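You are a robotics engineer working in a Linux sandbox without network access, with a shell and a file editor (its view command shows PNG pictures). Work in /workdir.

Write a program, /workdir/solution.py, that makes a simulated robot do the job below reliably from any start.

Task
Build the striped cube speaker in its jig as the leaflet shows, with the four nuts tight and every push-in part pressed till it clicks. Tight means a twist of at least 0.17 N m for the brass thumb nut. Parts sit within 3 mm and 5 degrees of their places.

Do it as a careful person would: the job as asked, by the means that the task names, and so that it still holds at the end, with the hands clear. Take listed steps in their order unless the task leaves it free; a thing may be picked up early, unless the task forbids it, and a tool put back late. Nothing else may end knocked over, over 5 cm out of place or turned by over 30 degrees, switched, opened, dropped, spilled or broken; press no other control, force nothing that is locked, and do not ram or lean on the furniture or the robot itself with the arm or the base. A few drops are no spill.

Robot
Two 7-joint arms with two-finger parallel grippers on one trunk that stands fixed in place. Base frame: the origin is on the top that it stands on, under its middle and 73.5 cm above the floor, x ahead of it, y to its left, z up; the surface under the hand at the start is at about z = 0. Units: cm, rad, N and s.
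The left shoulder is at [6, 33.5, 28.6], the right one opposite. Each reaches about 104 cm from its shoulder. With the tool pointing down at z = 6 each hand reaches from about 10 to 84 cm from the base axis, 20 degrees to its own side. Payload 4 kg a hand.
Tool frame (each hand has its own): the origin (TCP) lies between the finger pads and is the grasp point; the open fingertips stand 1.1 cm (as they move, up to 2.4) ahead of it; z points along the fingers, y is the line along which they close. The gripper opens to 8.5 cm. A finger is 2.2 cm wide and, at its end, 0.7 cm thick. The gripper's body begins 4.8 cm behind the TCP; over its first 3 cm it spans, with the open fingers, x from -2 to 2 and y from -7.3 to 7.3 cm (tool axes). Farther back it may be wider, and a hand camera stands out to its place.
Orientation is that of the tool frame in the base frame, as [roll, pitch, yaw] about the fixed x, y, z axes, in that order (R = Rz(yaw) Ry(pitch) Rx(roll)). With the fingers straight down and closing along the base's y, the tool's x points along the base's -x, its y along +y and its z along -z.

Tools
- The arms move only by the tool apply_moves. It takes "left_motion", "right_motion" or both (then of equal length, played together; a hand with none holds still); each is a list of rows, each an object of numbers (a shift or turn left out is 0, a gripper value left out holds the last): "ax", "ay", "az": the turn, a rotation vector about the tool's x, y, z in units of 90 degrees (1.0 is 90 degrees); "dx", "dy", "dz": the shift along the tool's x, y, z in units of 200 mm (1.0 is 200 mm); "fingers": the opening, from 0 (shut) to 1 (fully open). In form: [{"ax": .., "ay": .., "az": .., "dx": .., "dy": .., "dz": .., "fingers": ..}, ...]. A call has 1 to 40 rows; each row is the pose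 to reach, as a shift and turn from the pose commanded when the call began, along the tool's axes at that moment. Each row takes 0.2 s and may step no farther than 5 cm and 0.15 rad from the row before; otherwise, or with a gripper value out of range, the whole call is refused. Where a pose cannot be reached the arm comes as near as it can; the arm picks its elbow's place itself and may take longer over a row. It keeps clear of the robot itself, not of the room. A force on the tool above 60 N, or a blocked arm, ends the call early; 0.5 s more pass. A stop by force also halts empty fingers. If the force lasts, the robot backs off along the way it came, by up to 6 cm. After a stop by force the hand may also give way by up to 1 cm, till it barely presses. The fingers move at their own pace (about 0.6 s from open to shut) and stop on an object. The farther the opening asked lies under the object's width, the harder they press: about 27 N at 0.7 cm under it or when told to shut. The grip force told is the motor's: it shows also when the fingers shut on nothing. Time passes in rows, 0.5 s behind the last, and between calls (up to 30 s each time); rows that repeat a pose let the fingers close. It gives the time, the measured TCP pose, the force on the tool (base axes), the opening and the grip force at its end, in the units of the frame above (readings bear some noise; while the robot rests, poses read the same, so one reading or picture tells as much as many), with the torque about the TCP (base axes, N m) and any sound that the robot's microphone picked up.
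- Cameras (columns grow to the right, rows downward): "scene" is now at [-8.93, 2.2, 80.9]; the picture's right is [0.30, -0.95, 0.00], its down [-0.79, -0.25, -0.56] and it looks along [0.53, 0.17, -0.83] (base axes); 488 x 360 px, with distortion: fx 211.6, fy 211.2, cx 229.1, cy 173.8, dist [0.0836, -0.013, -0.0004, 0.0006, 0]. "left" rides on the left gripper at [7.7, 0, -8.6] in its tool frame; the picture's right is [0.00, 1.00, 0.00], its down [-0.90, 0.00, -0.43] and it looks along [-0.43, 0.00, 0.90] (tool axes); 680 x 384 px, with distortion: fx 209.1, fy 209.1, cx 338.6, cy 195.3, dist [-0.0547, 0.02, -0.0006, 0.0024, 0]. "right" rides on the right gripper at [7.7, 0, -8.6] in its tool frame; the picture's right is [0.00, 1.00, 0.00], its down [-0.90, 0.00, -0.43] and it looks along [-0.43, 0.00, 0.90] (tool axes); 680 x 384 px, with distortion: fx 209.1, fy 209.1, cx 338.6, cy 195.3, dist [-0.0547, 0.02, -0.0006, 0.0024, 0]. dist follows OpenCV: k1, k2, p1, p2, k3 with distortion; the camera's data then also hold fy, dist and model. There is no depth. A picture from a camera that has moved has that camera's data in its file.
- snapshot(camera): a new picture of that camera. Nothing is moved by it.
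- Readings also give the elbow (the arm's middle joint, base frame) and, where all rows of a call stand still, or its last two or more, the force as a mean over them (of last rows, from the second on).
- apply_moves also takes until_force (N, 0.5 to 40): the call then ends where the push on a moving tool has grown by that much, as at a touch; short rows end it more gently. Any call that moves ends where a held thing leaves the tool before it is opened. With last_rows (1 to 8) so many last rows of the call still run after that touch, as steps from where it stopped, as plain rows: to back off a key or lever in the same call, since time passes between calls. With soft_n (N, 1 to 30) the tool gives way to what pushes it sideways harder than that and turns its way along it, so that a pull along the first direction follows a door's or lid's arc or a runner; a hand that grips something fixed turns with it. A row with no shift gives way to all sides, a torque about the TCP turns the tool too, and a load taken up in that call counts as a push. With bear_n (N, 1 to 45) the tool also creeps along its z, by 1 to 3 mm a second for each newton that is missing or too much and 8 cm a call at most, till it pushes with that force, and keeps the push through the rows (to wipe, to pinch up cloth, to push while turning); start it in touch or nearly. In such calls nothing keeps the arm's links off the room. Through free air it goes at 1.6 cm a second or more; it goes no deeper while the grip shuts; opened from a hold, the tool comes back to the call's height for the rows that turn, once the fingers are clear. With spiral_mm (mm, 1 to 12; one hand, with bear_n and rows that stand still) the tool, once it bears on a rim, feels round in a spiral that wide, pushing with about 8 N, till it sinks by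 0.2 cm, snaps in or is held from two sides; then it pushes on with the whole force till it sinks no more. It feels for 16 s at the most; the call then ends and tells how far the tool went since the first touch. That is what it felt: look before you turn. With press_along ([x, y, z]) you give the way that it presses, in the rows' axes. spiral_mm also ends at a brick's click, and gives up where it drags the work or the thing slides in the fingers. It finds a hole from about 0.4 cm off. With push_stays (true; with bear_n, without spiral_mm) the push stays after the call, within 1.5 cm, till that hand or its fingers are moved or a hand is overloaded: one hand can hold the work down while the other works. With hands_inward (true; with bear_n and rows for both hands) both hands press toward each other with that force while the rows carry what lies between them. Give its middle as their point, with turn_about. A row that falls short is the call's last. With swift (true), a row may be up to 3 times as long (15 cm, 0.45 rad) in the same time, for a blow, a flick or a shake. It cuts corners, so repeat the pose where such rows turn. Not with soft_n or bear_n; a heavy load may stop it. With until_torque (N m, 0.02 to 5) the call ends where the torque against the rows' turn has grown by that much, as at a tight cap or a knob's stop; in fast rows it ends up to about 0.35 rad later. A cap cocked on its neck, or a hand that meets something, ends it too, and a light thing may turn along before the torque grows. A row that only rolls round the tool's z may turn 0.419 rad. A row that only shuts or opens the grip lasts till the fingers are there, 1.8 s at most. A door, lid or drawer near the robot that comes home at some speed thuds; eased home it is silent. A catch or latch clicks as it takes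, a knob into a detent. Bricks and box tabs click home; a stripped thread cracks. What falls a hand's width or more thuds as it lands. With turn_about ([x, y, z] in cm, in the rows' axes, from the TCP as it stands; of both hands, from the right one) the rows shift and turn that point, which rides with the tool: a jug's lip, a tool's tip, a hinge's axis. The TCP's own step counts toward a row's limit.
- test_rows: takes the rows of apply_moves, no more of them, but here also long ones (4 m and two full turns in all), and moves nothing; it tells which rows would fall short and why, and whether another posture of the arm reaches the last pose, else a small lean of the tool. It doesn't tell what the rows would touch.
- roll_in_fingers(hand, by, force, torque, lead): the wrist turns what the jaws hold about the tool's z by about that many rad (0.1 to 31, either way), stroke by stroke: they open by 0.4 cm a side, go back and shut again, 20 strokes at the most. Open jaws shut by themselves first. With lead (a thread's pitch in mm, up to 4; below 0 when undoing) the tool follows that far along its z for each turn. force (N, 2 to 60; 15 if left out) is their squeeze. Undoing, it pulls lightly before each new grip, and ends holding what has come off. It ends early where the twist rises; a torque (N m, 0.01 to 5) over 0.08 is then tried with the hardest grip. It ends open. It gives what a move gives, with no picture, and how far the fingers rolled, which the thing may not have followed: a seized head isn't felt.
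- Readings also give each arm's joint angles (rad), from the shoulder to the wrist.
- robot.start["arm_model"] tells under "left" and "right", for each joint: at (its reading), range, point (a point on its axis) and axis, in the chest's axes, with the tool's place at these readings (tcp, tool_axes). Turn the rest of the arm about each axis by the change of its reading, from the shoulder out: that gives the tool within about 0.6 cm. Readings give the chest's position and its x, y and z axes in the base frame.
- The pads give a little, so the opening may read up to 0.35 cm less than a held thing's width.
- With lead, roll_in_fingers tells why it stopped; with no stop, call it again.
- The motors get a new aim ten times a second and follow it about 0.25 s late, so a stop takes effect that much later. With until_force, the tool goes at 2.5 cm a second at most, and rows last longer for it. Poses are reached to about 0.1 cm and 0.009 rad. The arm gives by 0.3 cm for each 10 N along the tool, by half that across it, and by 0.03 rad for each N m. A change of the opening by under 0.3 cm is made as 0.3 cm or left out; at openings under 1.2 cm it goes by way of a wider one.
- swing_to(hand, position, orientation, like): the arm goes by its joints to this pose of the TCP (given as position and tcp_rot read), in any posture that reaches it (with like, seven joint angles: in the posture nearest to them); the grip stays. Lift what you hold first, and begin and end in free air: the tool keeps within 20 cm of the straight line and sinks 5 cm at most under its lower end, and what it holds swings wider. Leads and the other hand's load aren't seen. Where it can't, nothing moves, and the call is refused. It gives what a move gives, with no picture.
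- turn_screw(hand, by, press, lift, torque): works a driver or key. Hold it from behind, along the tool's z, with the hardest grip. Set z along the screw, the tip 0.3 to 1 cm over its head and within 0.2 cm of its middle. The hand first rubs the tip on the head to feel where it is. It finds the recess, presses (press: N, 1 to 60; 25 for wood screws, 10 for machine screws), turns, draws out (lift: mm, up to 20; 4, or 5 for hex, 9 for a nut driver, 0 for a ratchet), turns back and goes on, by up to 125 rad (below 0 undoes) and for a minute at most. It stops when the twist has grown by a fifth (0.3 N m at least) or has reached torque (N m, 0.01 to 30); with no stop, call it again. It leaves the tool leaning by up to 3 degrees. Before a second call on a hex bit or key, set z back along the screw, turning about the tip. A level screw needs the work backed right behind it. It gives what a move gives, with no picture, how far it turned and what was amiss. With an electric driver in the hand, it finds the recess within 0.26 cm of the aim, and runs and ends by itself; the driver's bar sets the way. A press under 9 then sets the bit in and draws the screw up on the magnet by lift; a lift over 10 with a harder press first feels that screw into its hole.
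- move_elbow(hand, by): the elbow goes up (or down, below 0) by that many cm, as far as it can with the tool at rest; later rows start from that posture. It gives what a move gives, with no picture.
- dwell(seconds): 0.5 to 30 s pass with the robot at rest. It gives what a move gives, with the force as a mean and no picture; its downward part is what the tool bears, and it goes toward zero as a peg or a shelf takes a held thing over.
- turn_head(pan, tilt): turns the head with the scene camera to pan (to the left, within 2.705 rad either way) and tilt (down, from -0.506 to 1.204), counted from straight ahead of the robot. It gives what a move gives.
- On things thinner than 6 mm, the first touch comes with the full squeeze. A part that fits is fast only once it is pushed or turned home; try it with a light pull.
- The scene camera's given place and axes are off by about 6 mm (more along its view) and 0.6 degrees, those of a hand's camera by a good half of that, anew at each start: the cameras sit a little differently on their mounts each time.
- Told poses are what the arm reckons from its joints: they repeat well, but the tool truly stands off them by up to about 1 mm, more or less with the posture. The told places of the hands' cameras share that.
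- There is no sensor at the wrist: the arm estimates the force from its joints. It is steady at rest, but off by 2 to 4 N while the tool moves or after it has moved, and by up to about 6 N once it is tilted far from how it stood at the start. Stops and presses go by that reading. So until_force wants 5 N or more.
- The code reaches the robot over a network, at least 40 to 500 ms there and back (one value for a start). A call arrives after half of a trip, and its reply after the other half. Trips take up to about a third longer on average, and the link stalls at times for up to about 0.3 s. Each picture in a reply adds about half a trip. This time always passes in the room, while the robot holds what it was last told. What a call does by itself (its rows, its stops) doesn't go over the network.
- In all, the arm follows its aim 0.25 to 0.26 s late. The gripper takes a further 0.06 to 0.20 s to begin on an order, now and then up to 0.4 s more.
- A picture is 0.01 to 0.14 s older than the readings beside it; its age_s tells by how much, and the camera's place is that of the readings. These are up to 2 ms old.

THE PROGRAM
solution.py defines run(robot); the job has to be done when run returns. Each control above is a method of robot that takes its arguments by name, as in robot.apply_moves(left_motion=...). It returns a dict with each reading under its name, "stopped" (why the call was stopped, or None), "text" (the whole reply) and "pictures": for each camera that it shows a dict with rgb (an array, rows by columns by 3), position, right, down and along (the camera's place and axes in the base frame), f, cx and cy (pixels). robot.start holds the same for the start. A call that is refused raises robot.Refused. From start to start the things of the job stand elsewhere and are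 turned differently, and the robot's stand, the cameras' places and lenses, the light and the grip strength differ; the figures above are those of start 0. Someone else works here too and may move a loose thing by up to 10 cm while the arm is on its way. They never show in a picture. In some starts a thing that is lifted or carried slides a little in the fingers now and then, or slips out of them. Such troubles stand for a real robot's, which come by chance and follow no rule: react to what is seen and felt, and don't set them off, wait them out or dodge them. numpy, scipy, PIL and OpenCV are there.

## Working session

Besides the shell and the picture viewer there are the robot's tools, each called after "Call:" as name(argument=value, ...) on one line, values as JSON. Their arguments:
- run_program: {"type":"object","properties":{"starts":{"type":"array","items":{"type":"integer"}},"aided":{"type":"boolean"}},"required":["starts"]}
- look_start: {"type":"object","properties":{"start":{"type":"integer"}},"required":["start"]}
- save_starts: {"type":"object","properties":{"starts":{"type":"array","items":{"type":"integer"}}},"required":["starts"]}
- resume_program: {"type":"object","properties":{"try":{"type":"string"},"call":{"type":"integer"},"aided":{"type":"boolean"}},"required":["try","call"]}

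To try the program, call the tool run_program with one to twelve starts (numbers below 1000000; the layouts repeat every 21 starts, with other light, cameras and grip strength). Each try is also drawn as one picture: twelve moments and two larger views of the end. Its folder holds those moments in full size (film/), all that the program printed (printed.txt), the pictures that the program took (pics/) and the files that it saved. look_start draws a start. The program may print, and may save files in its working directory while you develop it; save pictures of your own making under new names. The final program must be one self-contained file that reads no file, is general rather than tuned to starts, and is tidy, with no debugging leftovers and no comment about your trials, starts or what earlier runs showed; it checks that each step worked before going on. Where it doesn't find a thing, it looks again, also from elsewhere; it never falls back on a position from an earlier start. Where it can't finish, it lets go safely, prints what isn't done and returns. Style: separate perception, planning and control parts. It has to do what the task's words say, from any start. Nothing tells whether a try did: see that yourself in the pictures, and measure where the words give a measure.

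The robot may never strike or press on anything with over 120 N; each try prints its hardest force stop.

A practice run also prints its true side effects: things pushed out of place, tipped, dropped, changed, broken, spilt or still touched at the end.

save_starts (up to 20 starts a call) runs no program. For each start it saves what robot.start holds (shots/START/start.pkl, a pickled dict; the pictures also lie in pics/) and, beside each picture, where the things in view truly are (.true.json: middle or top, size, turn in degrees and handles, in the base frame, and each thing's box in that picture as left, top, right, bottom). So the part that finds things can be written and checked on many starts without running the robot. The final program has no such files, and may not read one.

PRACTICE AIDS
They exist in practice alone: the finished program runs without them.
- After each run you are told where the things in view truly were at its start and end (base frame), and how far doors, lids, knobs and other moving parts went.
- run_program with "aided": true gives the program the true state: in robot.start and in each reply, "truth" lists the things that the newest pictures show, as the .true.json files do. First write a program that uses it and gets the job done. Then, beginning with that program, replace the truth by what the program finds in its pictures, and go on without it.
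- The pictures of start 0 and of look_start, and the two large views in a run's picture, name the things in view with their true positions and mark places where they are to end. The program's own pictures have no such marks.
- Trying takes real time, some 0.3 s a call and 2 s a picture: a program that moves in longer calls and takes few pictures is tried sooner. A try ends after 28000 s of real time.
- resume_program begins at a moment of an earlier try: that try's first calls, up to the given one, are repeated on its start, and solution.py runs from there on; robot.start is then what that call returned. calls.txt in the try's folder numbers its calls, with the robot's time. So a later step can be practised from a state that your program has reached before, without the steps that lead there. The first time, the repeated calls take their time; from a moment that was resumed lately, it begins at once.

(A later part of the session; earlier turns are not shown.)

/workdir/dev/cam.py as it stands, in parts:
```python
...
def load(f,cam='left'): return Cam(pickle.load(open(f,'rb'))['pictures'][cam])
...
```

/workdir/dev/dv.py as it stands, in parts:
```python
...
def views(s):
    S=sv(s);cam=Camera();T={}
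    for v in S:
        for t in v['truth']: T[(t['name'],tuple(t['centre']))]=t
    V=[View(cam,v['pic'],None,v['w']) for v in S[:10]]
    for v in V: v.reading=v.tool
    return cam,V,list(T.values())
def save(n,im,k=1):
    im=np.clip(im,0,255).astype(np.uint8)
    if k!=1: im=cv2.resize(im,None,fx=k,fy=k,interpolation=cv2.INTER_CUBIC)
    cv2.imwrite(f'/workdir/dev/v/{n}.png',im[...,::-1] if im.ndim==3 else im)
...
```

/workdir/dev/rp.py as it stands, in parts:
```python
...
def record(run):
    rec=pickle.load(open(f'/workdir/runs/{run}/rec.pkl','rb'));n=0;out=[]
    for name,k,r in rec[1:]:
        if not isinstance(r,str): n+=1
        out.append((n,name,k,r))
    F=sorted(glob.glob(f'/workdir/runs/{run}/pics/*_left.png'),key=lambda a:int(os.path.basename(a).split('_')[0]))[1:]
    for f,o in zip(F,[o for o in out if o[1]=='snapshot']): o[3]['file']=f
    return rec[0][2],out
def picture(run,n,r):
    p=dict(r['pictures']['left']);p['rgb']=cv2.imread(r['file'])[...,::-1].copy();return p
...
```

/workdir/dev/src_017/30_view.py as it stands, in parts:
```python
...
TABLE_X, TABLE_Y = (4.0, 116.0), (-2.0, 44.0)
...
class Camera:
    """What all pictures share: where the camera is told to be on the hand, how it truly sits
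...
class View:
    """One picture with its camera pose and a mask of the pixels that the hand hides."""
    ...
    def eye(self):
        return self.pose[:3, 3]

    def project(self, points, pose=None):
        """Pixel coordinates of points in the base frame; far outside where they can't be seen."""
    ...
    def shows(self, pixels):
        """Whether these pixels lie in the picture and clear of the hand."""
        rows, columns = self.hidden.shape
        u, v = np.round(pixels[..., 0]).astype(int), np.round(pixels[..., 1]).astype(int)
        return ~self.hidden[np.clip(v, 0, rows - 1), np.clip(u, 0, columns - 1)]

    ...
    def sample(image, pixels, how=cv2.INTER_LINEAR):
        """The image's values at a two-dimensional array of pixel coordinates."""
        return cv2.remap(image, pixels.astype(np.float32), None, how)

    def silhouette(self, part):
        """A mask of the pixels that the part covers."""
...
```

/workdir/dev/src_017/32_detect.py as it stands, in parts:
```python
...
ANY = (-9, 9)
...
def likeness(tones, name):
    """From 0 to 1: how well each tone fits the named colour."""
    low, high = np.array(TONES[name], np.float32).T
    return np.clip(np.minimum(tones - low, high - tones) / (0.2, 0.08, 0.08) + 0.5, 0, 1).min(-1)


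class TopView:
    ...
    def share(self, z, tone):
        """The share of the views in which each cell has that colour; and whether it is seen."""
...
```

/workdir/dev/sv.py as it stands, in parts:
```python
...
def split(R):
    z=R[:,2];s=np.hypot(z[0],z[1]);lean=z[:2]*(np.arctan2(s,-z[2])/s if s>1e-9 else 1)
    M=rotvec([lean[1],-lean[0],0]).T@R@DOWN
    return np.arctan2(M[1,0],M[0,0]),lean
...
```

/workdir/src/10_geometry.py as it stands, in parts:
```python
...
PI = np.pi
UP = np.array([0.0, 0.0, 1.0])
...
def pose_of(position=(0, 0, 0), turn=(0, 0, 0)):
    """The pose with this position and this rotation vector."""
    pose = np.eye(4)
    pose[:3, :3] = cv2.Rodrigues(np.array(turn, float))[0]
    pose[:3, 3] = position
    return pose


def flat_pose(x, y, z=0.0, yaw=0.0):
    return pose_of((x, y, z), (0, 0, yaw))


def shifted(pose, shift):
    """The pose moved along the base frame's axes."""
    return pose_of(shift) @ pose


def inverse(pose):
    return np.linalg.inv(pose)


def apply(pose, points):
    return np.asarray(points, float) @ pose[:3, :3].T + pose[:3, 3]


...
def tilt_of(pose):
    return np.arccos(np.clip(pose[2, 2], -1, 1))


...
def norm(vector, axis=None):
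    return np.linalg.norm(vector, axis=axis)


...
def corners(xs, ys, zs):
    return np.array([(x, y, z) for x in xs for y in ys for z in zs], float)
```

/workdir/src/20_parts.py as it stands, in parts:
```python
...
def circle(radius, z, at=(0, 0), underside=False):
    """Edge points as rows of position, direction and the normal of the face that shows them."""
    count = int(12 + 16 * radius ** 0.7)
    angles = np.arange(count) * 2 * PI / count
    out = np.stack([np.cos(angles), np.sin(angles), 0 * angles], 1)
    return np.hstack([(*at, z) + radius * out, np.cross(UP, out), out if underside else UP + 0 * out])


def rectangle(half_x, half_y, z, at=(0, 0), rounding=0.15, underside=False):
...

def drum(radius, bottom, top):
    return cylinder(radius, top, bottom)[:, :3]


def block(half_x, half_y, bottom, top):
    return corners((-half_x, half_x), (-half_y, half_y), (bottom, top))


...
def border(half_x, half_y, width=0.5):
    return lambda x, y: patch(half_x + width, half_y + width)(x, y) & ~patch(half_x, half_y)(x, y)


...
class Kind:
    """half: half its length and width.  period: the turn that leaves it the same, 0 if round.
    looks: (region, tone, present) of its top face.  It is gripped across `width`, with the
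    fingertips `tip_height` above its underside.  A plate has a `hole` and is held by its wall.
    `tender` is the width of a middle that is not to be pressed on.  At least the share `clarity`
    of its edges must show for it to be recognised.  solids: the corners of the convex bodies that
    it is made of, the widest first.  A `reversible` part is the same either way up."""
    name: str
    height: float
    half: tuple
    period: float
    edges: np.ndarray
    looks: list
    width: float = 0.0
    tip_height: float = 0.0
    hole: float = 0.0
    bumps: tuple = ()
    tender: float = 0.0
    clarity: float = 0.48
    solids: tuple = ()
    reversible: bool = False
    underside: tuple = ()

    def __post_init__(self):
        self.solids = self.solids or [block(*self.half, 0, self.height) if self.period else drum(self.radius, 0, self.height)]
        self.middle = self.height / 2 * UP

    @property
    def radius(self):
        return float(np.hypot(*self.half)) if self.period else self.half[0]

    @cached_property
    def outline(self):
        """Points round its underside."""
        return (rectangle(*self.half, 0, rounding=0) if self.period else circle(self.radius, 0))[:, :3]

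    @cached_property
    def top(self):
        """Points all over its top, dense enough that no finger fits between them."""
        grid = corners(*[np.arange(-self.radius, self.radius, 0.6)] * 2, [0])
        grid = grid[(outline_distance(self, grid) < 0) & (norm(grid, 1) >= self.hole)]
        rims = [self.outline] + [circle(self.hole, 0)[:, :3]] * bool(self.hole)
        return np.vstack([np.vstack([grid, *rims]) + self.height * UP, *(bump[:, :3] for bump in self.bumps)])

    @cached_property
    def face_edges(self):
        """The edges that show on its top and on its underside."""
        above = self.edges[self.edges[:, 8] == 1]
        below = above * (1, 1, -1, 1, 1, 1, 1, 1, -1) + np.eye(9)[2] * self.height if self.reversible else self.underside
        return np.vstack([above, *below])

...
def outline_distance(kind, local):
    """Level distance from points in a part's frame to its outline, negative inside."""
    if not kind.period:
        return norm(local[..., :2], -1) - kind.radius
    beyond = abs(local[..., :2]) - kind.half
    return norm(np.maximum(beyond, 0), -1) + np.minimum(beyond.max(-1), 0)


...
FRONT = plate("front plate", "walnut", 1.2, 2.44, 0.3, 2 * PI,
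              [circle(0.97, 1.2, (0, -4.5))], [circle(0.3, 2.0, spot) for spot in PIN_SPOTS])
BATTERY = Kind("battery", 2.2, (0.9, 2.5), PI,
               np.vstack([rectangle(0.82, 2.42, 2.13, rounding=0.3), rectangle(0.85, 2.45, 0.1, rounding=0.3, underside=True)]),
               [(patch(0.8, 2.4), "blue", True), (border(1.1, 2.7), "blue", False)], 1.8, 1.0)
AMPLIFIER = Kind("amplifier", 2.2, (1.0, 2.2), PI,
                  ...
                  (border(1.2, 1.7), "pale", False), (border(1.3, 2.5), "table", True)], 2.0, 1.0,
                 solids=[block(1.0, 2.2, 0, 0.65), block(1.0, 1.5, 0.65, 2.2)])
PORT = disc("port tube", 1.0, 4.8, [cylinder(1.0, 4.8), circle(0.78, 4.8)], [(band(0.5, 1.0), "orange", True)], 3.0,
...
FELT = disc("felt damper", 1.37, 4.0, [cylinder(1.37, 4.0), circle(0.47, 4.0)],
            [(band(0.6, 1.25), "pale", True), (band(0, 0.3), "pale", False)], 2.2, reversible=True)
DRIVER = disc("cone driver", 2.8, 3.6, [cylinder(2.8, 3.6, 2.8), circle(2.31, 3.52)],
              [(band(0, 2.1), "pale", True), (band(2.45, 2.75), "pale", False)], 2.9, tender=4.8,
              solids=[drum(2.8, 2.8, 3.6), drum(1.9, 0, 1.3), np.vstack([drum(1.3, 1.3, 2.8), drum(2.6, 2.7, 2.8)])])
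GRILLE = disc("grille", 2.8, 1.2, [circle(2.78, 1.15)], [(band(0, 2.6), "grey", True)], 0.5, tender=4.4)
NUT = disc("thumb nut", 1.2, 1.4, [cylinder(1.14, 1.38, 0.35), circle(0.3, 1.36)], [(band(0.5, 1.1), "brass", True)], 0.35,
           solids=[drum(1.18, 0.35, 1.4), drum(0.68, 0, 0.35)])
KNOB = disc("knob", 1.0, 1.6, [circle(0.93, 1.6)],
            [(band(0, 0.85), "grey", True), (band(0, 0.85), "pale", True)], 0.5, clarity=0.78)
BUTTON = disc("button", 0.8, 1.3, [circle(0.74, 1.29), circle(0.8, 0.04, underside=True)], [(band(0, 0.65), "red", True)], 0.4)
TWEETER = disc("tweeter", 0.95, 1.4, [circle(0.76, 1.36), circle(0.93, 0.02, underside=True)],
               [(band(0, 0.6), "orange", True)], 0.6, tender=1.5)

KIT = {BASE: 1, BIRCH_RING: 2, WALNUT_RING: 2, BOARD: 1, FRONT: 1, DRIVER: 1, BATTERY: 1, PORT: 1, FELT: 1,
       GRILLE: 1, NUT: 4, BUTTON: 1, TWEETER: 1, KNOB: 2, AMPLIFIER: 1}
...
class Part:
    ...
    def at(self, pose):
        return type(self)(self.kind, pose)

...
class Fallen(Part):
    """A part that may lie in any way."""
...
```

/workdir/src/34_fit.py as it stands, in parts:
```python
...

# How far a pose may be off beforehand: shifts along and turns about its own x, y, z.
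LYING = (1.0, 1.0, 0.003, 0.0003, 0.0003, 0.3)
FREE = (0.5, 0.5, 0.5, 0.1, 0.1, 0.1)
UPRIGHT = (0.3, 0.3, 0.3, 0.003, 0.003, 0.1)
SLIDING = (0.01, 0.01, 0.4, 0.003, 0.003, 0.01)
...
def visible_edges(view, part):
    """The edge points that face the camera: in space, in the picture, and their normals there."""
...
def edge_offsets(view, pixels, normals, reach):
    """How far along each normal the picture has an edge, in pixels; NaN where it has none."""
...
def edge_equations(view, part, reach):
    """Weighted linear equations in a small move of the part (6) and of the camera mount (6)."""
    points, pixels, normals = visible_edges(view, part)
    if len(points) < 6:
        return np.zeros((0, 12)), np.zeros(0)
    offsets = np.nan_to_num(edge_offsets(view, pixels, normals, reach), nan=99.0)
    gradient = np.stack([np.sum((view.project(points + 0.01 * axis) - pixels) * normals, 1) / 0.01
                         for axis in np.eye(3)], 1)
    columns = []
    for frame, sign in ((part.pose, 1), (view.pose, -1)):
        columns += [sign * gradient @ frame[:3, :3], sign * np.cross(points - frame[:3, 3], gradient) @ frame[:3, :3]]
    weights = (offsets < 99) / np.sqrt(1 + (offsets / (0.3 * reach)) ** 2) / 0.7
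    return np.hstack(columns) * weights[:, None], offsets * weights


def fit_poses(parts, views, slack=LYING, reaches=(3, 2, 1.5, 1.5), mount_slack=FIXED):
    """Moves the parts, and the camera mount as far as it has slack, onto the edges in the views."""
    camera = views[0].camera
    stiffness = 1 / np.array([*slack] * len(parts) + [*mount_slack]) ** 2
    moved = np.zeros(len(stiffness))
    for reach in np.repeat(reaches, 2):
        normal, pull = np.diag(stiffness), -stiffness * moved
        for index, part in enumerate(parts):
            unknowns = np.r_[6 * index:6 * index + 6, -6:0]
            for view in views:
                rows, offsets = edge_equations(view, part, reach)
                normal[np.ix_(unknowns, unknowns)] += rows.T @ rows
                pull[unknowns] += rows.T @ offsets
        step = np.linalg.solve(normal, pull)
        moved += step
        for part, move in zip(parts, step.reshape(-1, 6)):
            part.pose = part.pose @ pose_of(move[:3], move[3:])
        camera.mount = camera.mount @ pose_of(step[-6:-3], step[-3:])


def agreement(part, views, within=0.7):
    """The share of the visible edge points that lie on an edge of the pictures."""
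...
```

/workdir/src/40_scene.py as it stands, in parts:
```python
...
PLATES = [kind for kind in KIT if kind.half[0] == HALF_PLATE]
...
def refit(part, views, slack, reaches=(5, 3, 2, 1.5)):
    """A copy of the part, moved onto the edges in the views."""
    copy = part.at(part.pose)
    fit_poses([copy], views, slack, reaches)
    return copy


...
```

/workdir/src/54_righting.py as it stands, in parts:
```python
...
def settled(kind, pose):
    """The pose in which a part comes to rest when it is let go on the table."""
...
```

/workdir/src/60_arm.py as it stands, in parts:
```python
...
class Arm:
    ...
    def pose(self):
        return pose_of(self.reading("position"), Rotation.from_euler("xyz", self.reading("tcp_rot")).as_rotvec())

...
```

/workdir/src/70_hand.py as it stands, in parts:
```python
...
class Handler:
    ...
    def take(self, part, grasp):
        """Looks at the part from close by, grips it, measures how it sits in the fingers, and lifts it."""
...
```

View /workdir/dev/v/a1.png

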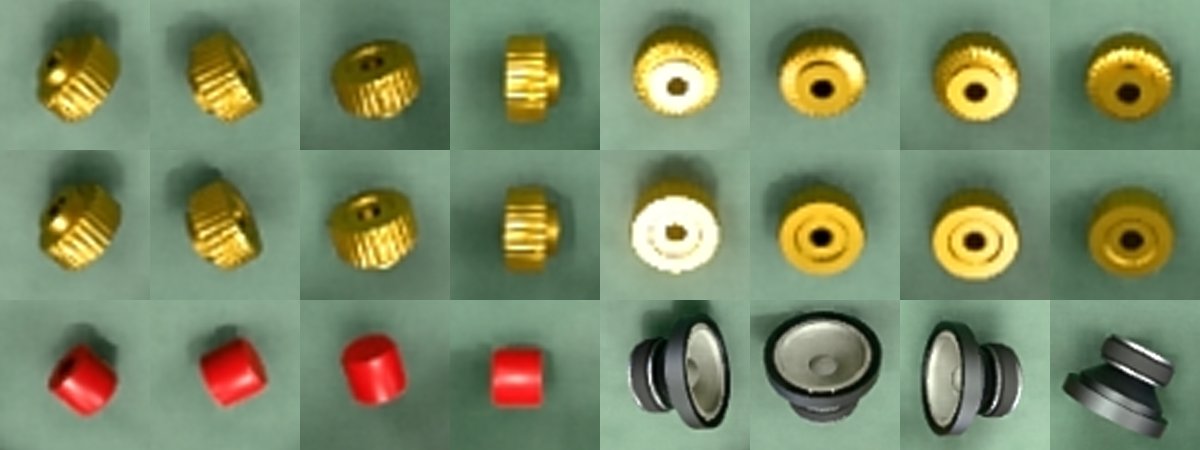

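View /workdir/dev/v/a2.png

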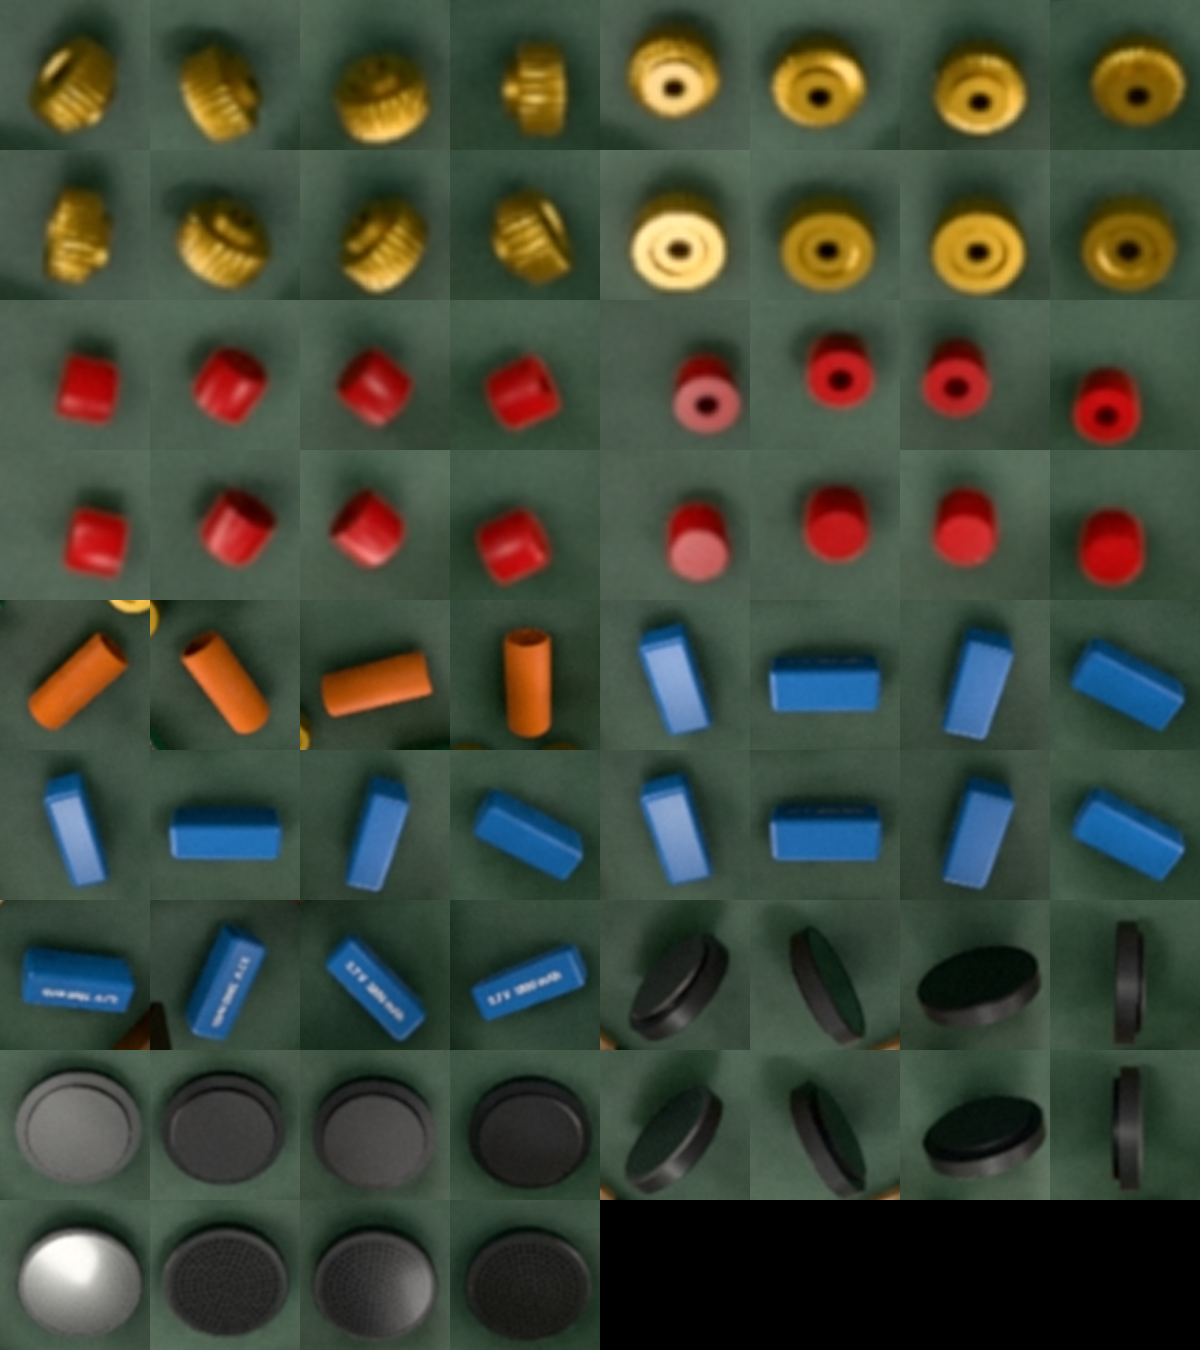

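```bash
cd /workdir && cp -r src dev/src_ctx5 && python - <<'E'
import re
p='src/20_parts.py';s=open(p).read()
s=s.replace('''it is made of, the widest first.  A `reversible` part is the same either way up."""''','''it is made of, the widest first.  A `reversible` part is the same either way up; others have `marks`,
    further edges that tell their faces apart.  tones: its colours from all sides."""''')
s=s.replace("    underside: tuple = ()\n","    marks: tuple = ()\n    tones: tuple = ()\n")
s=s.replace("        self.middle = self.height / 2 * UP\n","        self.tones = self.tones or [self.looks[0][1]]\n        self.middle = self.height / 2 * UP\n")
s=s.replace('''        below = above * (1, 1, -1, 1, 1, 1, 1, 1, -1) + np.eye(9)[2] * self.height if self.reversible else self.underside
        return np.vstack([above, *below])''','''        return np.vstack([above, *self.marks] + [facing_down(above, 0)] * self.reversible)''')
s=s.replace('''def drum(radius''','''def facing_down(edges, z):
    return edges * (1, 1, 0, 1, 1, 1, 1, 1, -1) + z * np.eye(9)[2]


def rims_below(*rims):
    """Circles on the underside, each given by its radius and height."""
    return [facing_down(circle(radius, 0), z) for radius, z in rims]


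def drum(radius''')
s=s.replace('''(border(1.1, 2.7), "blue", False)], 1.8, 1.0)''','''(border(1.1, 2.7), "blue", False)], 1.8, 1.0,
               marks=[rectangle(0.17, 1.5, 2.2)], solids=[block(0.87, 2.47, 0.03, 2.17)])''')
s=s.replace('''solids=[block(1.0, 2.2, 0, 0.65), block(1.0, 1.5, 0.65, 2.2)])''','''solids=[block(1.0, 2.2, 0, 0.65), block(1.0, 1.5, 0.65, 2.2)], tones=("grey", "pale", "green"),
                 marks=[facing_down(rectangle(1.0, 2.2, 0), 0)])''')
s=s.replace('''2.2, reversible=True)''','''2.2, reversible=True, tones=("grey", "pale"))''')
s=s.replace('''np.vstack([drum(1.3, 1.3, 2.8), drum(2.6, 2.7, 2.8)])])''','''np.vstack([drum(1.3, 1.3, 2.8), drum(2.6, 2.7, 2.8)])],
              tones=("grey", "pale", "dark"), marks=rims_below((1.9, 0)))''')
s=s.replace('''0.5, tender=4.4)''','''0.5, tender=4.4,
              solids=[drum(2.8, 0.3, 1.15), drum(2.35, 0, 0.3)], tones=("grey", "dark"), marks=rims_below((2.35, 0), (2.78, 0.3)))''')
s=s.replace('''drum(0.68, 0, 0.35)])''','''drum(0.68, 0, 0.35)], marks=rims_below((0.3, 0), (0.68, 0)))''')
s=s.replace('''0.5, clarity=0.78)''','''0.5, clarity=0.78,
            tones=("grey", "pale"), marks=rims_below((0.3, 0), (1.0, 0)))''')
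s=s.replace('''"red", True)], 0.4)''','''"red", True)], 0.4,
              marks=rims_below((0.3, 0), (0.78, 0)))''')
s=s.replace('''0.6, tender=1.5)''','''0.6, tender=1.5, tones=("orange", "grey", "dark"))''')
open(p,'w').write(s)
p='src/32_detect.py';s=open(p).read()
s=s.replace('''    "grey":''','''    "green": (ANY, (-9, -0.35), ANY),
    "dark": ((-9, -0.7), (-0.1, 0.4), (-0.1, 0.4)),
    "grey":''')
open(p,'w').write(s)
E
cat > src/36_search.py <<'E'
# ======================================================================================
# Perception: finding a part that has been dropped, however it lies.
# ======================================================================================

BENCH = np.array([(TABLE_X[0], 2.0, 0.0), (TABLE_X[1], 40.0, 19.0)])


def cover_heights(view, parts):
    """For each pixel the height of the topmost of these parts that it shows."""
    heights = np.where(view.hidden, 99, -1).astype(np.float32)
    for part in parts:
        heights = np.maximum(heights, np.where(view.silhouette(part), part.hull[:, 2].max(), -1), dtype=np.float32)
    return heights


class ColourVolume:
    """For each point in a box, the share of the views that show one of a kind's colours there."""

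    def __init__(self, kind, views, known, box, cell):
        self.kind, self.low, self.cell = kind, box[0], cell
        axes = [np.arange(low, high, cell) for low, high in box.T]
        points = corners(*axes).reshape(len(axes[0]), -1, 3)
        hits = seen = 0
        for view in views:
            pixels = view.project(points)
            clear = view.shows(pixels) & (points[..., 2] > view.sample(cover_heights(view, known), pixels, cv2.INTER_NEAREST))
            colour = np.max([likeness(view.tone, tone) for tone in kind.tones], 0).astype(np.float32)
            hits, seen = hits + clear * view.sample(colour, pixels), seen + clear
        self.share = (hits / np.maximum(seen, 2)).reshape([len(axis) for axis in axes]) ** 2

    def filling(self, turns, places, body):
        """How well the body's points are filled with colour, for each turn and place of its middle."""
        cells = np.rint((body @ turns.transpose(0, 2, 1) + places[:, None] - self.low) / self.cell).astype(int)
        inside = ((cells >= 0) & (cells < self.share.shape)).all(-1)
        return (self.share.take(np.ravel_multi_index(cells.T, self.share.shape, mode="clip").T) * inside).mean(1)

    def best_poses(self, count=3000):
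        """Throws the part into the coloured space many times, and jiggles each throw till it fits.  The best come first."""
        kind, rng = self.kind, np.random.default_rng(0)
        body, odds = rng.permutation(kind.bulk - kind.middle), self.share.ravel() ** 3 + 1e-12
        tips = rng.normal(size=(count, 3)) * (1, 1, 0) * rng.choice((0, 0.3, 2), (count, 1))
        turns = (Rotation.from_rotvec(rng.uniform(-PI, PI, (count, 1)) * UP) * Rotation.from_rotvec(tips)).as_matrix()
        cells = np.transpose(np.unravel_index(rng.choice(len(odds), count, p=odds / odds.sum()), self.share.shape))
        places = self.low + self.cell * cells - (turns @ rng.choice(body, count)[..., None])[..., 0]
        for size, kept in ((60, count // 3), (150, count // 8), (300, count // 8)):
            scores = self.filling(turns, places, body[:size])
            for _ in range(30):
                step = rng.choice((0.03, 0.1, 0.3), (len(turns), 1))
                new_turns = Rotation.from_rotvec(step * rng.normal(size=places.shape)).as_matrix() @ turns
                new_places = places + step * max(kind.radius, 1.5) * 0.7 * rng.normal(size=places.shape)
                new_scores = self.filling(new_turns, new_places, body[:size])
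                better = new_scores > scores
                turns[better], places[better], scores[better] = new_turns[better], new_places[better], new_scores[better]
            order = np.argsort(-scores)[:kept]
            turns, places, scores = turns[order], places[order], scores[order]
        return [Fallen(kind, pose_of(place, Rotation.from_matrix(turn).as_rotvec()) @ pose_of(-kind.middle), score)
                for turn, place, score in zip(turns, places, scores)]


def distinct(parts, count, gap, angle=PI):
    """The first parts that differ from those before them in place or else in attitude."""
    def alike(a, b):
        axes = abs(a.pose[:3, :3].T @ b.pose[:3, :3])
        turned = axes[2, 2] < np.cos(angle) or a.kind.period and axes[1, :1 + 1 + 0][int(not a.kind.hole):].max() < np.cos(angle)
        return norm(a.centre - b.centre) < gap and not turned

    kept = []
    for part in parts:
        if len(kept) < count and not any(alike(part, other) for other in kept):
            kept.append(part)
    return kept


def look_alikes(part):
    """The part and the poses that have much the same outline."""
    kind = part.kind
    turns = [(0, 0, 0)] + [(0, PI, 0)] * (not kind.reversible)
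    if kind is BATTERY:
        turns += [(0, PI / 2, 0), (0, -PI / 2, 0)]
    spins = np.arange(4 if kind is FRONT else 1) * PI / 2
    return [part.at(part.pose @ pose_of(kind.middle, turn) @ flat_pose(*-kind.middle, spin)) for turn in turns for spin in spins]


def edge_evidence(part, views):
    """Each edge point of the part counts for it where the pictures have a clear edge there, and else against it."""
    total = 0.0
    for view in views:
        _, pixels, normals = visible_edges(view, part)
        if len(pixels):
            slope = norm(view.sample(view.rgb, (pixels + 0.6 * normals)[None]) - view.sample(view.rgb, (pixels - 0.6 * normals)[None]), 2)[0]
            on_edge = np.exp(-np.nan_to_num(edge_offsets(view, pixels, normals, 1.5), nan=9) ** 2)
            total += np.sum(on_edge * slope / (slope + 15) - 0.25)
    return total


def likely_places(kind, views, known):
    """Where on the whole bench the views have the kind's colours in its shape."""
    volume = ColourVolume(kind, views, known, BENCH, 0.4)
    return [part for part in distinct(volume.best_poses(), 4, kind.radius + 1) if part.score > 0.2]


def make_out(guess, views, known):
    """The part near this guess in the pose that agrees best with the views."""
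    kind = guess.kind
    box = np.clip(guess.centre + np.array([[-1], [1]]) * (kind.radius + kind.height / 2 + 2.5), *BENCH)
    options = distinct(ColourVolume(kind, views, known, box, 0.3 if kind.hole else 0.15).best_poses(), 8, 0.8, 0.35)
    options = [refit(option, views, TUMBLED) for part in options for option in look_alikes(part)]
    for option in options:
        option.score = edge_evidence(option, views)
    return sorted(options, key=lambda option: -option.score)
E
python - <<'E'
p='/workdir/src/20_parts.py';s=open(p).read()
s=s.replace('''    @property
    def top(self):
        """The points that the hand''','''    @property
    def centre(self):
        return apply(self.pose, self.kind.middle)

    @property
    def hull(self):
        return apply(self.pose, np.vstack(self.kind.solids))

    @property
    def top(self):
        """The points that the hand''')
s=s.replace('''    return np.array([(x, y, z) for x in xs for y in ys for z in zs], float)''','')
open(p,'w').write(s)
p='/workdir/src/10_geometry.py';s=open(p).read()
s=s.replace('''    return np.array([(x, y, z) for x in xs for y in ys for z in zs], float)''','''    return np.stack(np.meshgrid(xs, ys, zs, indexing="ij"), -1).reshape(-1, 3).astype(float)''')
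open(p,'w').write(s)
p='/workdir/src/34_fit.py';s=open(p).read()
s=s.replace('''UPRIGHT = ''','''TUMBLED = (0.5, 0.5, 0.5, 0.3, 0.3, 0.3)
UPRIGHT = ''')
open(p,'w').write(s)
E
cat dev/t2.py | head -30; cat dev/t1.py | head -30
```

```text
from t1 import *
KN={k.name:k for k in KIT}
from dv import *
NM={'birch ring':'birch ring','walnut ring':'walnut ring','driver board':'birch driver board','front plate':'walnut front plate','battery':'battery pack','amplifier':'amplifier module','port tube':'port tube','felt damper':'felt damper','cone driver':'white cone driver','thumb nut':'brass thumb nut','tweeter':'copper dome tweeter'}
def err(p,T):
    c=[t for t in T if t['name']==NM.get(p.kind.name)]
    if not c: return None
    return min((p.pose[:2,3]-t['centre'][:2] for t in c),key=norm)
def draw(v,parts,k=2):
    im=cv2.resize(v.rgb,None,fx=k,fy=k,interpolation=cv2.INTER_CUBIC).clip(0,255).astype(np.uint8)
    for p in parts:
        for u in visible_edges(v,p.kind.edges,p.pose)[1]: cv2.circle(im,tuple(int(round(((a+.5)*k-.5)*16)) for a in u),12,(255,0,255),-1,cv2.LINE_AA,4)
    return im
if __name__=='__main__':
  for s in map(int,sys.argv[1:]):
    t0=time.time();cam,V,T=views(s);S=Scene();S.camera=cam;ok=S.calibrate(V);S.discover(V);o=[]
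    for k in list(KIT)[1:]:
        f=S.lying(k);e=[err(p,T) for p in f]
        o.append((f"{k.name[:4]} {min([p.score for p in f]+[1]):.2f}" if not k.hole else '')+(' MISS' if len(f)<KIT[k] else ' BAD' if e[0] is not None and max(map(norm,e))>.25 else ''))
    print(s,ok,*[a for a in o if a],round(time.time()-t0),flush=True)
    pickle.dump((cam.mount,[(p.kind.name,p.pose) for p in S.built+S.loose]),open(f'det{s}.pkl','wb'))
```

```bash
cd /workdir && python - <<'E'
p='src/36_search.py';s=open(p).read()
a=s.index('def distinct');b=s.index('def look_alikes')
s=s[:a]+'''def distinct(parts, count, gap):
    """The first parts that stand out from all before them by this much."""
    kept = []
    for part in parts:
        if len(kept) < count and all(norm(part.hull[:, None] - other.hull, 2).min(1).max() > gap for other in kept):
            kept.append(part)
    return kept


'''+s[b:]
s=s.replace("distinct(volume.best_poses(), 4, kind.radius + 1)","distinct(volume.best_poses(), 4, kind.radius + 1.5)")
s=s.replace(".best_poses(), 8, 0.8, 0.35)",".best_poses(), 8, 0.3 + 0.12 * kind.radius)")
open(p,'w').write(s)
E
cat dev/dv.py | head -30
cat > dev/f1.py <<'E'
"""f1.py run [kinds]: make_out on the tip experiment's close views"""
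from dv import *
import rp
KN={k.name:k for k in KIT}
def mkviews(run,rec,ns,mount,it):
    cam=Camera();cam.mount=mount;cam.in_tool=it;V=[];w=8.5
    for n,name,k,r in rec:
        if isinstance(r,str): continue
        w=r.get('left_opening',w) if name!='snapshot' else w
        if name=='snapshot' and n in ns: V.append(View(cam,rp.picture(run,n,r),np.eye(4),w))
    return V
def crop(v,part,c,cm,size=150):
    uv=v.project(np.array([c]))[0];h=cm*v.focal[0]/norm(v.eye-c);k=size/(2*h)
    M=np.array([[k,0,size/2-k*uv[0]],[0,k,size/2-k*uv[1]]]);im=cv2.warpAffine(v.rgb.astype(np.uint8),M,(size,size),flags=cv2.INTER_CUBIC)
    if part is not None:
        for u in visible_edges(v,part)[1]: cv2.circle(im,tuple(int(a*16) for a in M@[*u,1]),12,(255,0,255),-1,cv2.LINE_AA,4)
    return im
def sheet(o,n=8,name='a'):
    while len(o)%n: o.append(o[0]*0)
    cv2.imwrite(f'/workdir/dev/v/{name}.png',np.vstack([np.hstack(o[i:i+n]) for i in range(0,len(o),n)])[...,::-1])
if __name__=='__main__':
  o=[]
  for run in sys.argv[1].split(','):
    rec=rp.record(run)[1]
    for n,name,pose,T,known,mount,it,cnt in pickle.load(open(f'/workdir/runs/{run}/tip.pkl','rb')):
        if sys.argv[2:] and not any(name.startswith(a) for a in sys.argv[2:]): continue
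        V=mkviews(run,rec,[x[0] for x in rec if x[1]=='snapshot' and x[0]<=n][-cnt:],mount,it)
        K=[(Fallen if f else Part)(KN[a],p) for a,p,f in known];g=Fallen(KN[name],pose);t0=time.time()
        R=make_out(g,V,K);b=R[0];ang=lambda a,b:np.degrees(np.arccos(np.clip(a.pose[:3,2]@b.pose[:3,2],-1,1)))
        r=next((q for q in R if (min(ang(q,b),180-ang(q,b)) if b.kind.reversible else ang(q,b))>25),None)
        print(n,name[:7],f'tilt {np.degrees(tilt_of(b.pose)):.0f}/{T[0]["tilt"] if T else round(np.degrees(tilt_of(pose)))} ang {ang(b,g):.0f}',(b.centre-T[0]['centre']).round(1) if T else '',f'low {b.hull[:,2].min():.2f} sc {b.score:.0f}',r and f'rival {r.score:.0f} @{ang(r,b):.0f}',f'agr {agreement(b,V):.2f} {time.time()-t0:.0f}s',flush=True)
        o+=[crop(v,b,b.centre,b.kind.radius+b.kind.height/4+.6) for v in (V+V)[:4]]
  sheet(o)
E
cd dev && python f1.py 020_start3,020_start12
```

```text
import glob,pickle,sys,time
for f in sorted(glob.glob('/workdir/src/*.py')): exec(compile(open(f).read(),f,'exec'))
np.set_printoptions(suppress=True,linewidth=200,precision=2)
def sv(s): return pickle.load(open(glob.glob(f'/workdir/runs/01[23]_start{s}/sv.pkl')[0],'rb'))
def views(s):
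    S=sv(s);cam=Camera();T={}
    for v in S:
        for t in v['truth']: T[(t['name'],tuple(t['centre']))]=t
    V=[View(cam,v['pic'],None,v['w']) for v in S[:10]]
    for v in V: v.reading=v.tool
    return cam,V,list(T.values())
def save(n,im,k=1):
    im=np.clip(im,0,255).astype(np.uint8)
    if k!=1: im=cv2.resize(im,None,fx=k,fy=k,interpolation=cv2.INTER_CUBIC)
    cv2.imwrite(f'/workdir/dev/v/{n}.png',im[...,::-1] if im.ndim==3 else im)
def dbg(*a): pass
def truth_of(p): return ""
51 thumb n tilt 91/90 ang 1 [-0.2  0.   0.1] low 0.14 sc 106 rival 72 @175 agr 0.87 1s
72 thumb n tilt 179/180 ang 1 [-0.1  0.1  0.1] low 0.09 sc 115 rival 110 @178 agr 0.79 1s
94 thumb n tilt 91/90 ang 1 [-0.2  0.1  0.1] low 0.10 sc 102 rival 72 @176 agr 0.84 1s
115 thumb n tilt 1/0 ang 1 [-0.1  0.1  0.1] low 0.06 sc 164 rival 85 @165 agr 0.92 1s
137 button tilt 91/90 ang 1  low 0.09 sc 85 rival 75 @179 agr 0.83 1s
223 cone dr tilt 71/71 ang 19 [-0.1  0.1  0.1] low 0.01 sc 263 rival 25 @165 agr 0.80 2s
50 thumb n tilt 92/90 ang 3 [-0.1  0.   0.1] low 0.06 sc 59 rival 43 @178 agr 0.76 1s
71 thumb n tilt 177/158 ang 3 [-0.3  0.1 -0.4] low -0.06 sc 79 rival 76 @180 agr 0.68 1s
94 thumb n tilt 91/90 ang 2 [-0.  0. -0.] low -0.01 sc 60 rival 41 @177 agr 0.74 1s
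116 thumb n tilt 139/0 ang 139 [0.1 0.1 0.5] low -0.09 sc 44 rival 44 @54 agr 0.52 1s
138 button tilt 92/90 ang 4  low 0.06 sc 67 rival 49 @180 agr 0.77 1s
160 button tilt 156/180 ang 24  low -0.02 sc 52 rival 47 @178 agr 0.53 1s
182 button tilt 91/90 ang 178  low 0.07 sc 68 rival 57 @178 agr 0.72 1s
205 button tilt 1/0 ang 1  low 0.01 sc 77 rival 56 @177 agr 0.85 1s
241 port tu tilt 90/90 ang 178 [-0.   0.   0.1] low -0.01 sc 135 None agr 0.83 1s
294 battery tilt 175/90 ang 95 [-0.1  0.   0.1] low -0.14 sc 52 rival 47 @82 agr 0.64 2s
316 battery tilt 3/180 ang 177 [-0.1  0.  -0. ] low -0.05 sc 52 rival 40 @177 agr 0.52 2s
338 battery tilt 174/90 ang 96 [-0.1  0.1  0.1] low -0.15 sc 60 rival 54 @179 agr 0.70 2s
361 battery tilt 1/0 ang 1 [-0.  0.  0.] low 0.03 sc 122 rival 56 @180 agr 0.74 2s
383 grille tilt 90/90 ang 1  low 0.24 sc 101 rival 44 @179 agr 0.76 2s
405 grille tilt 5/180 ang 175  low -0.22 sc 70 rival 69 @170 agr 0.72 2s
428 grille tilt 91/90 ang 1  low 0.17 sc 123 rival 74 @180 agr 0.81 2s
451 grille tilt 1/0 ang 1  low 0.05 sc 78 rival 61 @179 agr 0.70 2s
```

```bash
cd /workdir/dev && python f1.py 020_start12 thumb button battery grille >/dev/null
```

```text
(no output)
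```

View /workdir/dev/v/a.png

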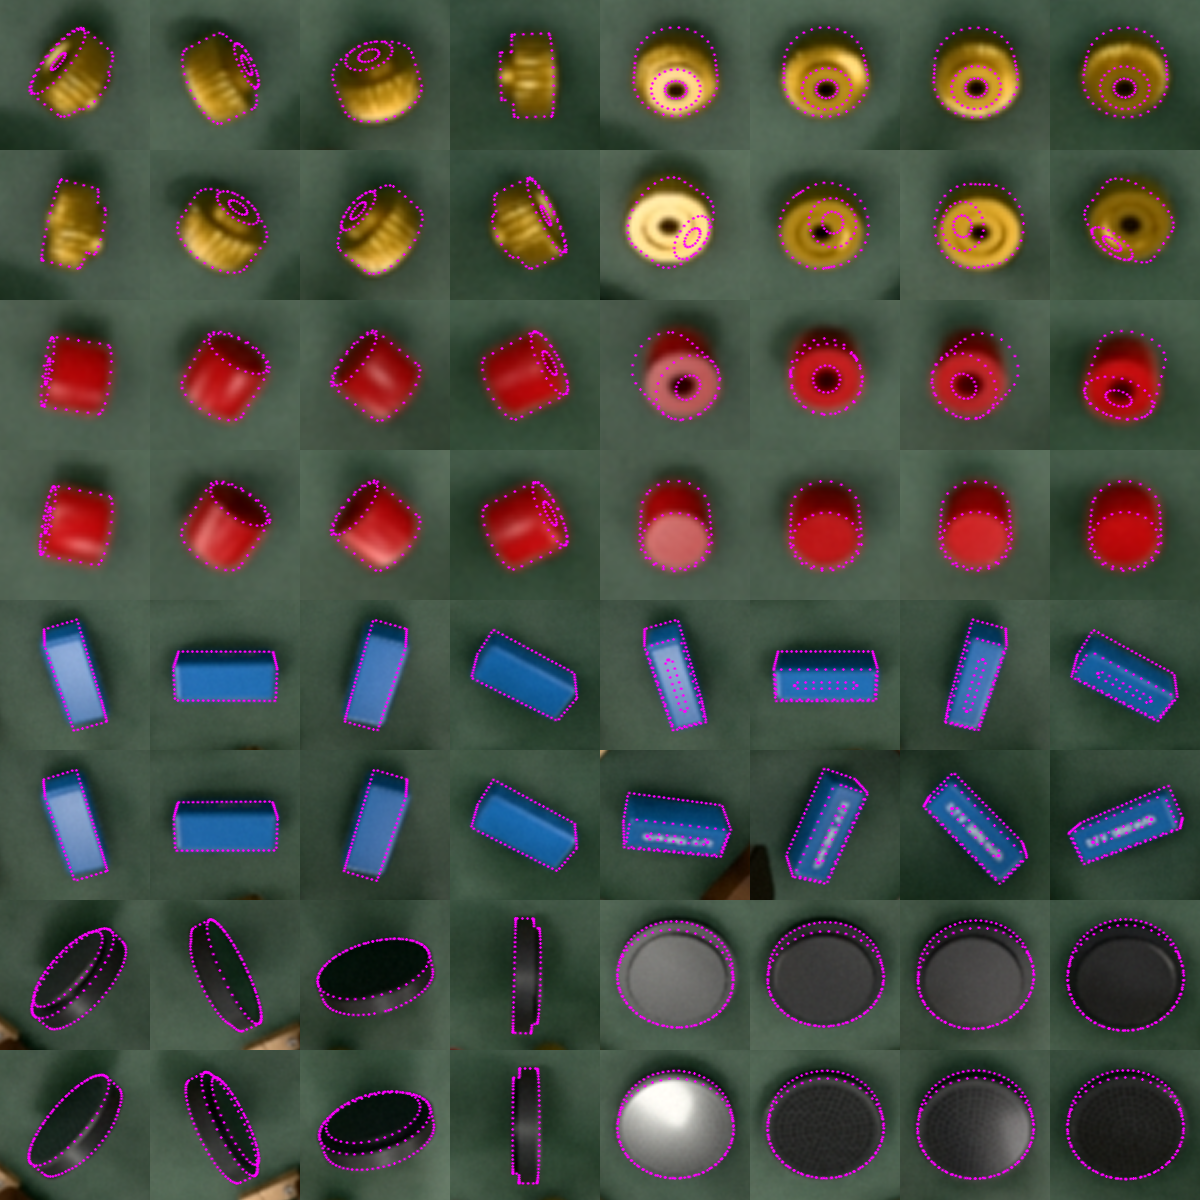

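```bash
cd /workdir && python - <<'E'
p='src/34_fit.py';s=open(p).read()
s=s.replace("shifts along and turns about its own x, y, z.","shifts along and turns about x, y, z.")
s=s.replace("for frame, sign in ((part.pose, 1), (view.pose, -1)):","for frame, sign in ((pose_of(part.pose[:3, 3]), 1), (view.pose, -1)):")
s=s.replace("            part.pose = part.pose @ pose_of(move[:3], move[3:])","            part.pose = pose_of(part.pose[:3, 3] + move[:3], move[3:]) @ shifted(part.pose, -part.pose[:3, 3])")
open(p,'w').write(s)
p='src/20_parts.py';s=open(p).read()
s=s.replace('''def drum(radius''','''def side_edges(half_x, half_y, height):
    """The edges round the four sides of a box."""
    sides = []
    for turn, (depth, width) in zip(np.arange(4) * PI / 2, [(half_x, half_y), (half_y, half_x)] * 2):
        frame = flat_pose(0, 0, height / 2, turn) @ pose_of(turn=(0, PI / 2, 0))
        points, along, out = np.split(rectangle(height / 2 - 0.07, width - 0.07, depth - 0.07, rounding=0.3), 3, 1)
        sides.append(np.hstack([apply(frame, points), along @ frame[:3, :3].T, out @ frame[:3, :3].T]))
    return sides


def drum(radius''')
s=s.replace("marks=[rectangle(0.17, 1.5, 2.2)], solids=[block(0.87, 2.47, 0.03, 2.17)])","""solids=[block(0.87, 2.47, 0.03, 2.17)],
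               marks=[rectangle(0.17, 1.5, 2.2), facing_down(rectangle(0.82, 2.42, 0, rounding=0.3), 0.07), *side_edges(0.9, 2.5, 2.2)])""")
s=s.replace("marks=rims_below((0.3, 0), (0.68, 0)))","marks=[circle(0.68, 1.38), *rims_below((0.3, 0), (0.68, 0), (1.14, 0.37))])")
open(p,'w').write(s)
p='src/36_search.py';s=open(p).read()
a=s.index('def make_out')
s=s[:a]+'''def at_rest(part, known):
    """The part laid on its nearest face, on the table or on the plate under it."""
    floor = 0.0
    for plate in known:
        local = apply(inverse(plate.pose), part.centre)
        if plate.kind in PLATES and local[2] > plate.kind.height and outline_distance(plate.kind, local) < 0:
            floor = max(floor, plate.pose[2, 3] + plate.kind.height) if norm(local[:2]) > plate.kind.hole - part.kind.radius else floor
    return part.at(shifted(settled(part.kind, part.pose), floor * UP))


def make_out(guess, views, known):
    """The part near this guess in the pose that agrees best with the views."""
    kind = guess.kind
    box = np.clip(guess.centre + np.array([[-1], [1]]) * (kind.radius + kind.height / 2 + 2.5), *BENCH)
    poses = ColourVolume(kind, views, known, box, 0.3 if kind.hole else 0.15).best_poses()
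    options = [guess] + distinct(poses, 7, 0.3 + 0.12 * kind.radius)
    options += [Fallen(kind, flat_pose(*options[1].centre - kind.middle))] * (not kind.period)
    options = [option for part in options for option in look_alikes(part)]
    leaning = [refit(option, views, TUMBLED) for option in options]
    resting = [refit(at_rest(option, known), views, LYING) for option in options + leaning]
    for option in leaning + resting:
        option.score = edge_evidence(option, views) * (0.8 if option in leaning else 1)
    return sorted(leaning + resting, key=lambda option: -option.score)
'''
open(p,'w').write(s)
E
cd dev; sed -i 's/R=make_out(g,V,K)/R=make_out(Fallen(g.kind,shifted(pose_of(g.centre,(1,2,.5))@pose_of(-g.kind.middle),(.3,.3,0))),V,K)/' f1.py; python f1.py 020_start3,020_start12
```

```text
51 thumb n tilt 90/90 ang 1 [-0.2  0.  -0. ] low 0.00 sc 98 rival 69 @179 agr 0.73 2s
72 thumb n tilt 180/180 ang 0 [-0.1  0.1  0. ] low 0.00 sc 147 rival 92 @179 agr 0.72 2s
94 thumb n tilt 90/90 ang 2 [-0.1  0.1 -0. ] low 0.00 sc 106 rival 77 @180 agr 0.76 2s
115 thumb n tilt 0/0 ang 0 [-0.1  0.1  0. ] low 0.00 sc 167 rival 77 @180 agr 0.85 2s
137 button tilt 90/90 ang 1  low 0.00 sc 79 rival 68 @179 agr 0.81 2s
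223 cone dr tilt 71/71 ang 19 [-0.1  0.1  0.1] low 0.01 sc 210 rival 31 @173 agr 0.80 3s
50 thumb n tilt 90/90 ang 1 [-0.1 -0.  -0. ] low 0.00 sc 63 rival 40 @180 agr 0.67 2s
71 thumb n tilt 180/158 ang 0 [-0.3  0.1 -0.4] low 0.00 sc 122 rival 52 @171 agr 0.72 2s
94 thumb n tilt 90/90 ang 0 [-0.  0. -0.] low 0.00 sc 72 rival 53 @180 agr 0.71 2s
116 thumb n tilt 0/0 ang 0 [-0.  0.  0.] low 0.00 sc 126 rival 81 @175 agr 0.73 2s
138 button tilt 90/90 ang 3  low 0.00 sc 55 rival 41 @179 agr 0.70 1s
160 button tilt 180/180 ang 0  low 0.00 sc 97 rival 47 @173 agr 0.75 1s
182 button tilt 90/90 ang 179  low 0.00 sc 64 rival 54 @179 agr 0.74 1s
205 button tilt 0/0 ang 0  low 0.00 sc 75 rival 55 @180 agr 0.83 1s
241 port tu tilt 90/90 ang 2 [-0.   0.   0.1] low 0.00 sc 137 rival -32 @89 agr 0.85 1s
294 battery tilt 90/90 ang 180 [-0.1  0.1 -0. ] low 0.00 sc 107 rival 106 @180 agr 0.63 3s
316 battery tilt 180/180 ang 0 [-0.1  0.1 -0. ] low 0.00 sc 101 rival 81 @180 agr 0.61 3s
338 battery tilt 90/90 ang 0 [-0.1  0.1 -0. ] low 0.00 sc 112 rival 110 @180 agr 0.65 3s
361 battery tilt 0/0 ang 0 [-0.  0. -0.] low 0.00 sc 140 rival 121 @180 agr 0.72 3s
383 grille tilt 90/90 ang 1  low 0.24 sc 81 rival 30 @179 agr 0.74 3s
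405 grille tilt 6/180 ang 174  low -0.25 sc 57 rival 57 @177 agr 0.72 3s
428 grille tilt 91/90 ang 1  low 0.17 sc 100 rival 60 @180 agr 0.82 3s
451 grille tilt 0/0 ang 0  low 0.00 sc 67 rival 46 @180 agr 0.66 3s
```

```bash
cd /workdir/dev && cat > f2.py <<'E'
"""f2.py run n: edge strength of level circles (r,z) round the part"""
from f1 import *
o=[]
for a in sys.argv[1:]:
  run,N=a.split(':');rec=rp.record(run)[1]
  for n,name,pose,T,known,mount,it,cnt in pickle.load(open(f'/workdir/runs/{run}/tip.pkl','rb')):
    if n!=int(N): continue
    V=mkviews(run,rec,[x[0] for x in rec if x[1]=='snapshot' and x[0]<=n][-cnt:],mount,it)
    K=[(Fallen if f else Part)(KN[a],p) for a,p,f in known];b=make_out(Fallen(KN[name],pose),V,K)[0];c=b.centre
    ang=np.arange(72)*PI/36;u=np.c_[np.cos(ang),np.sin(ang),0*ang];rs=np.arange(.1,3.3,.02);zs=np.arange(-.4,2.4,.04);M=np.zeros((len(zs),len(rs)))
    for i,z in enumerate(zs):
        P=np.array([c[0],c[1],z])+rs[:,None,None]*u
        for v in V:
            s=norm(v.sample(v.rgb,v.project(P+.04*u))-v.sample(v.rgb,v.project(P-.04*u)),2);M[i]+=(s/(s+15)).mean(1)/len(V)
    from scipy.ndimage import maximum_filter
    pk=np.argwhere((M==maximum_filter(M,7))&(M>.25));print(n,name,[(round(rs[j],2),round(zs[i],2),round(M[i,j],2)) for i,j in pk])
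    o.append(cv2.resize(M[::-1]/M.max()*255,None,fx=3,fy=6))
save('a',np.hstack(o))
E
python f2.py 020_start12:405 020_start12:451 | sed 's/np.float64//g'
```

```text
405 grille [((2.64), (-0.16), (0.29)), ((3.28), (0.16), (0.29)), ((2.94), (0.84), (0.41)), ((2.64), (1.36), (0.32)), ((2.38), (1.4), (0.39)), ((2.44), (1.56), (0.39))]
451 grille [((3.08), (-0.4), (0.25)), ((2.28), (-0.28), (0.31)), ((2.66), (-0.28), (0.32)), ((3.16), (-0.24), (0.25)), ((2.86), (0.36), (0.34)), ((3.28), (0.44), (0.29)), ((3.02), (0.84), (0.38)), ((2.76), (1.24), (0.48))]
```

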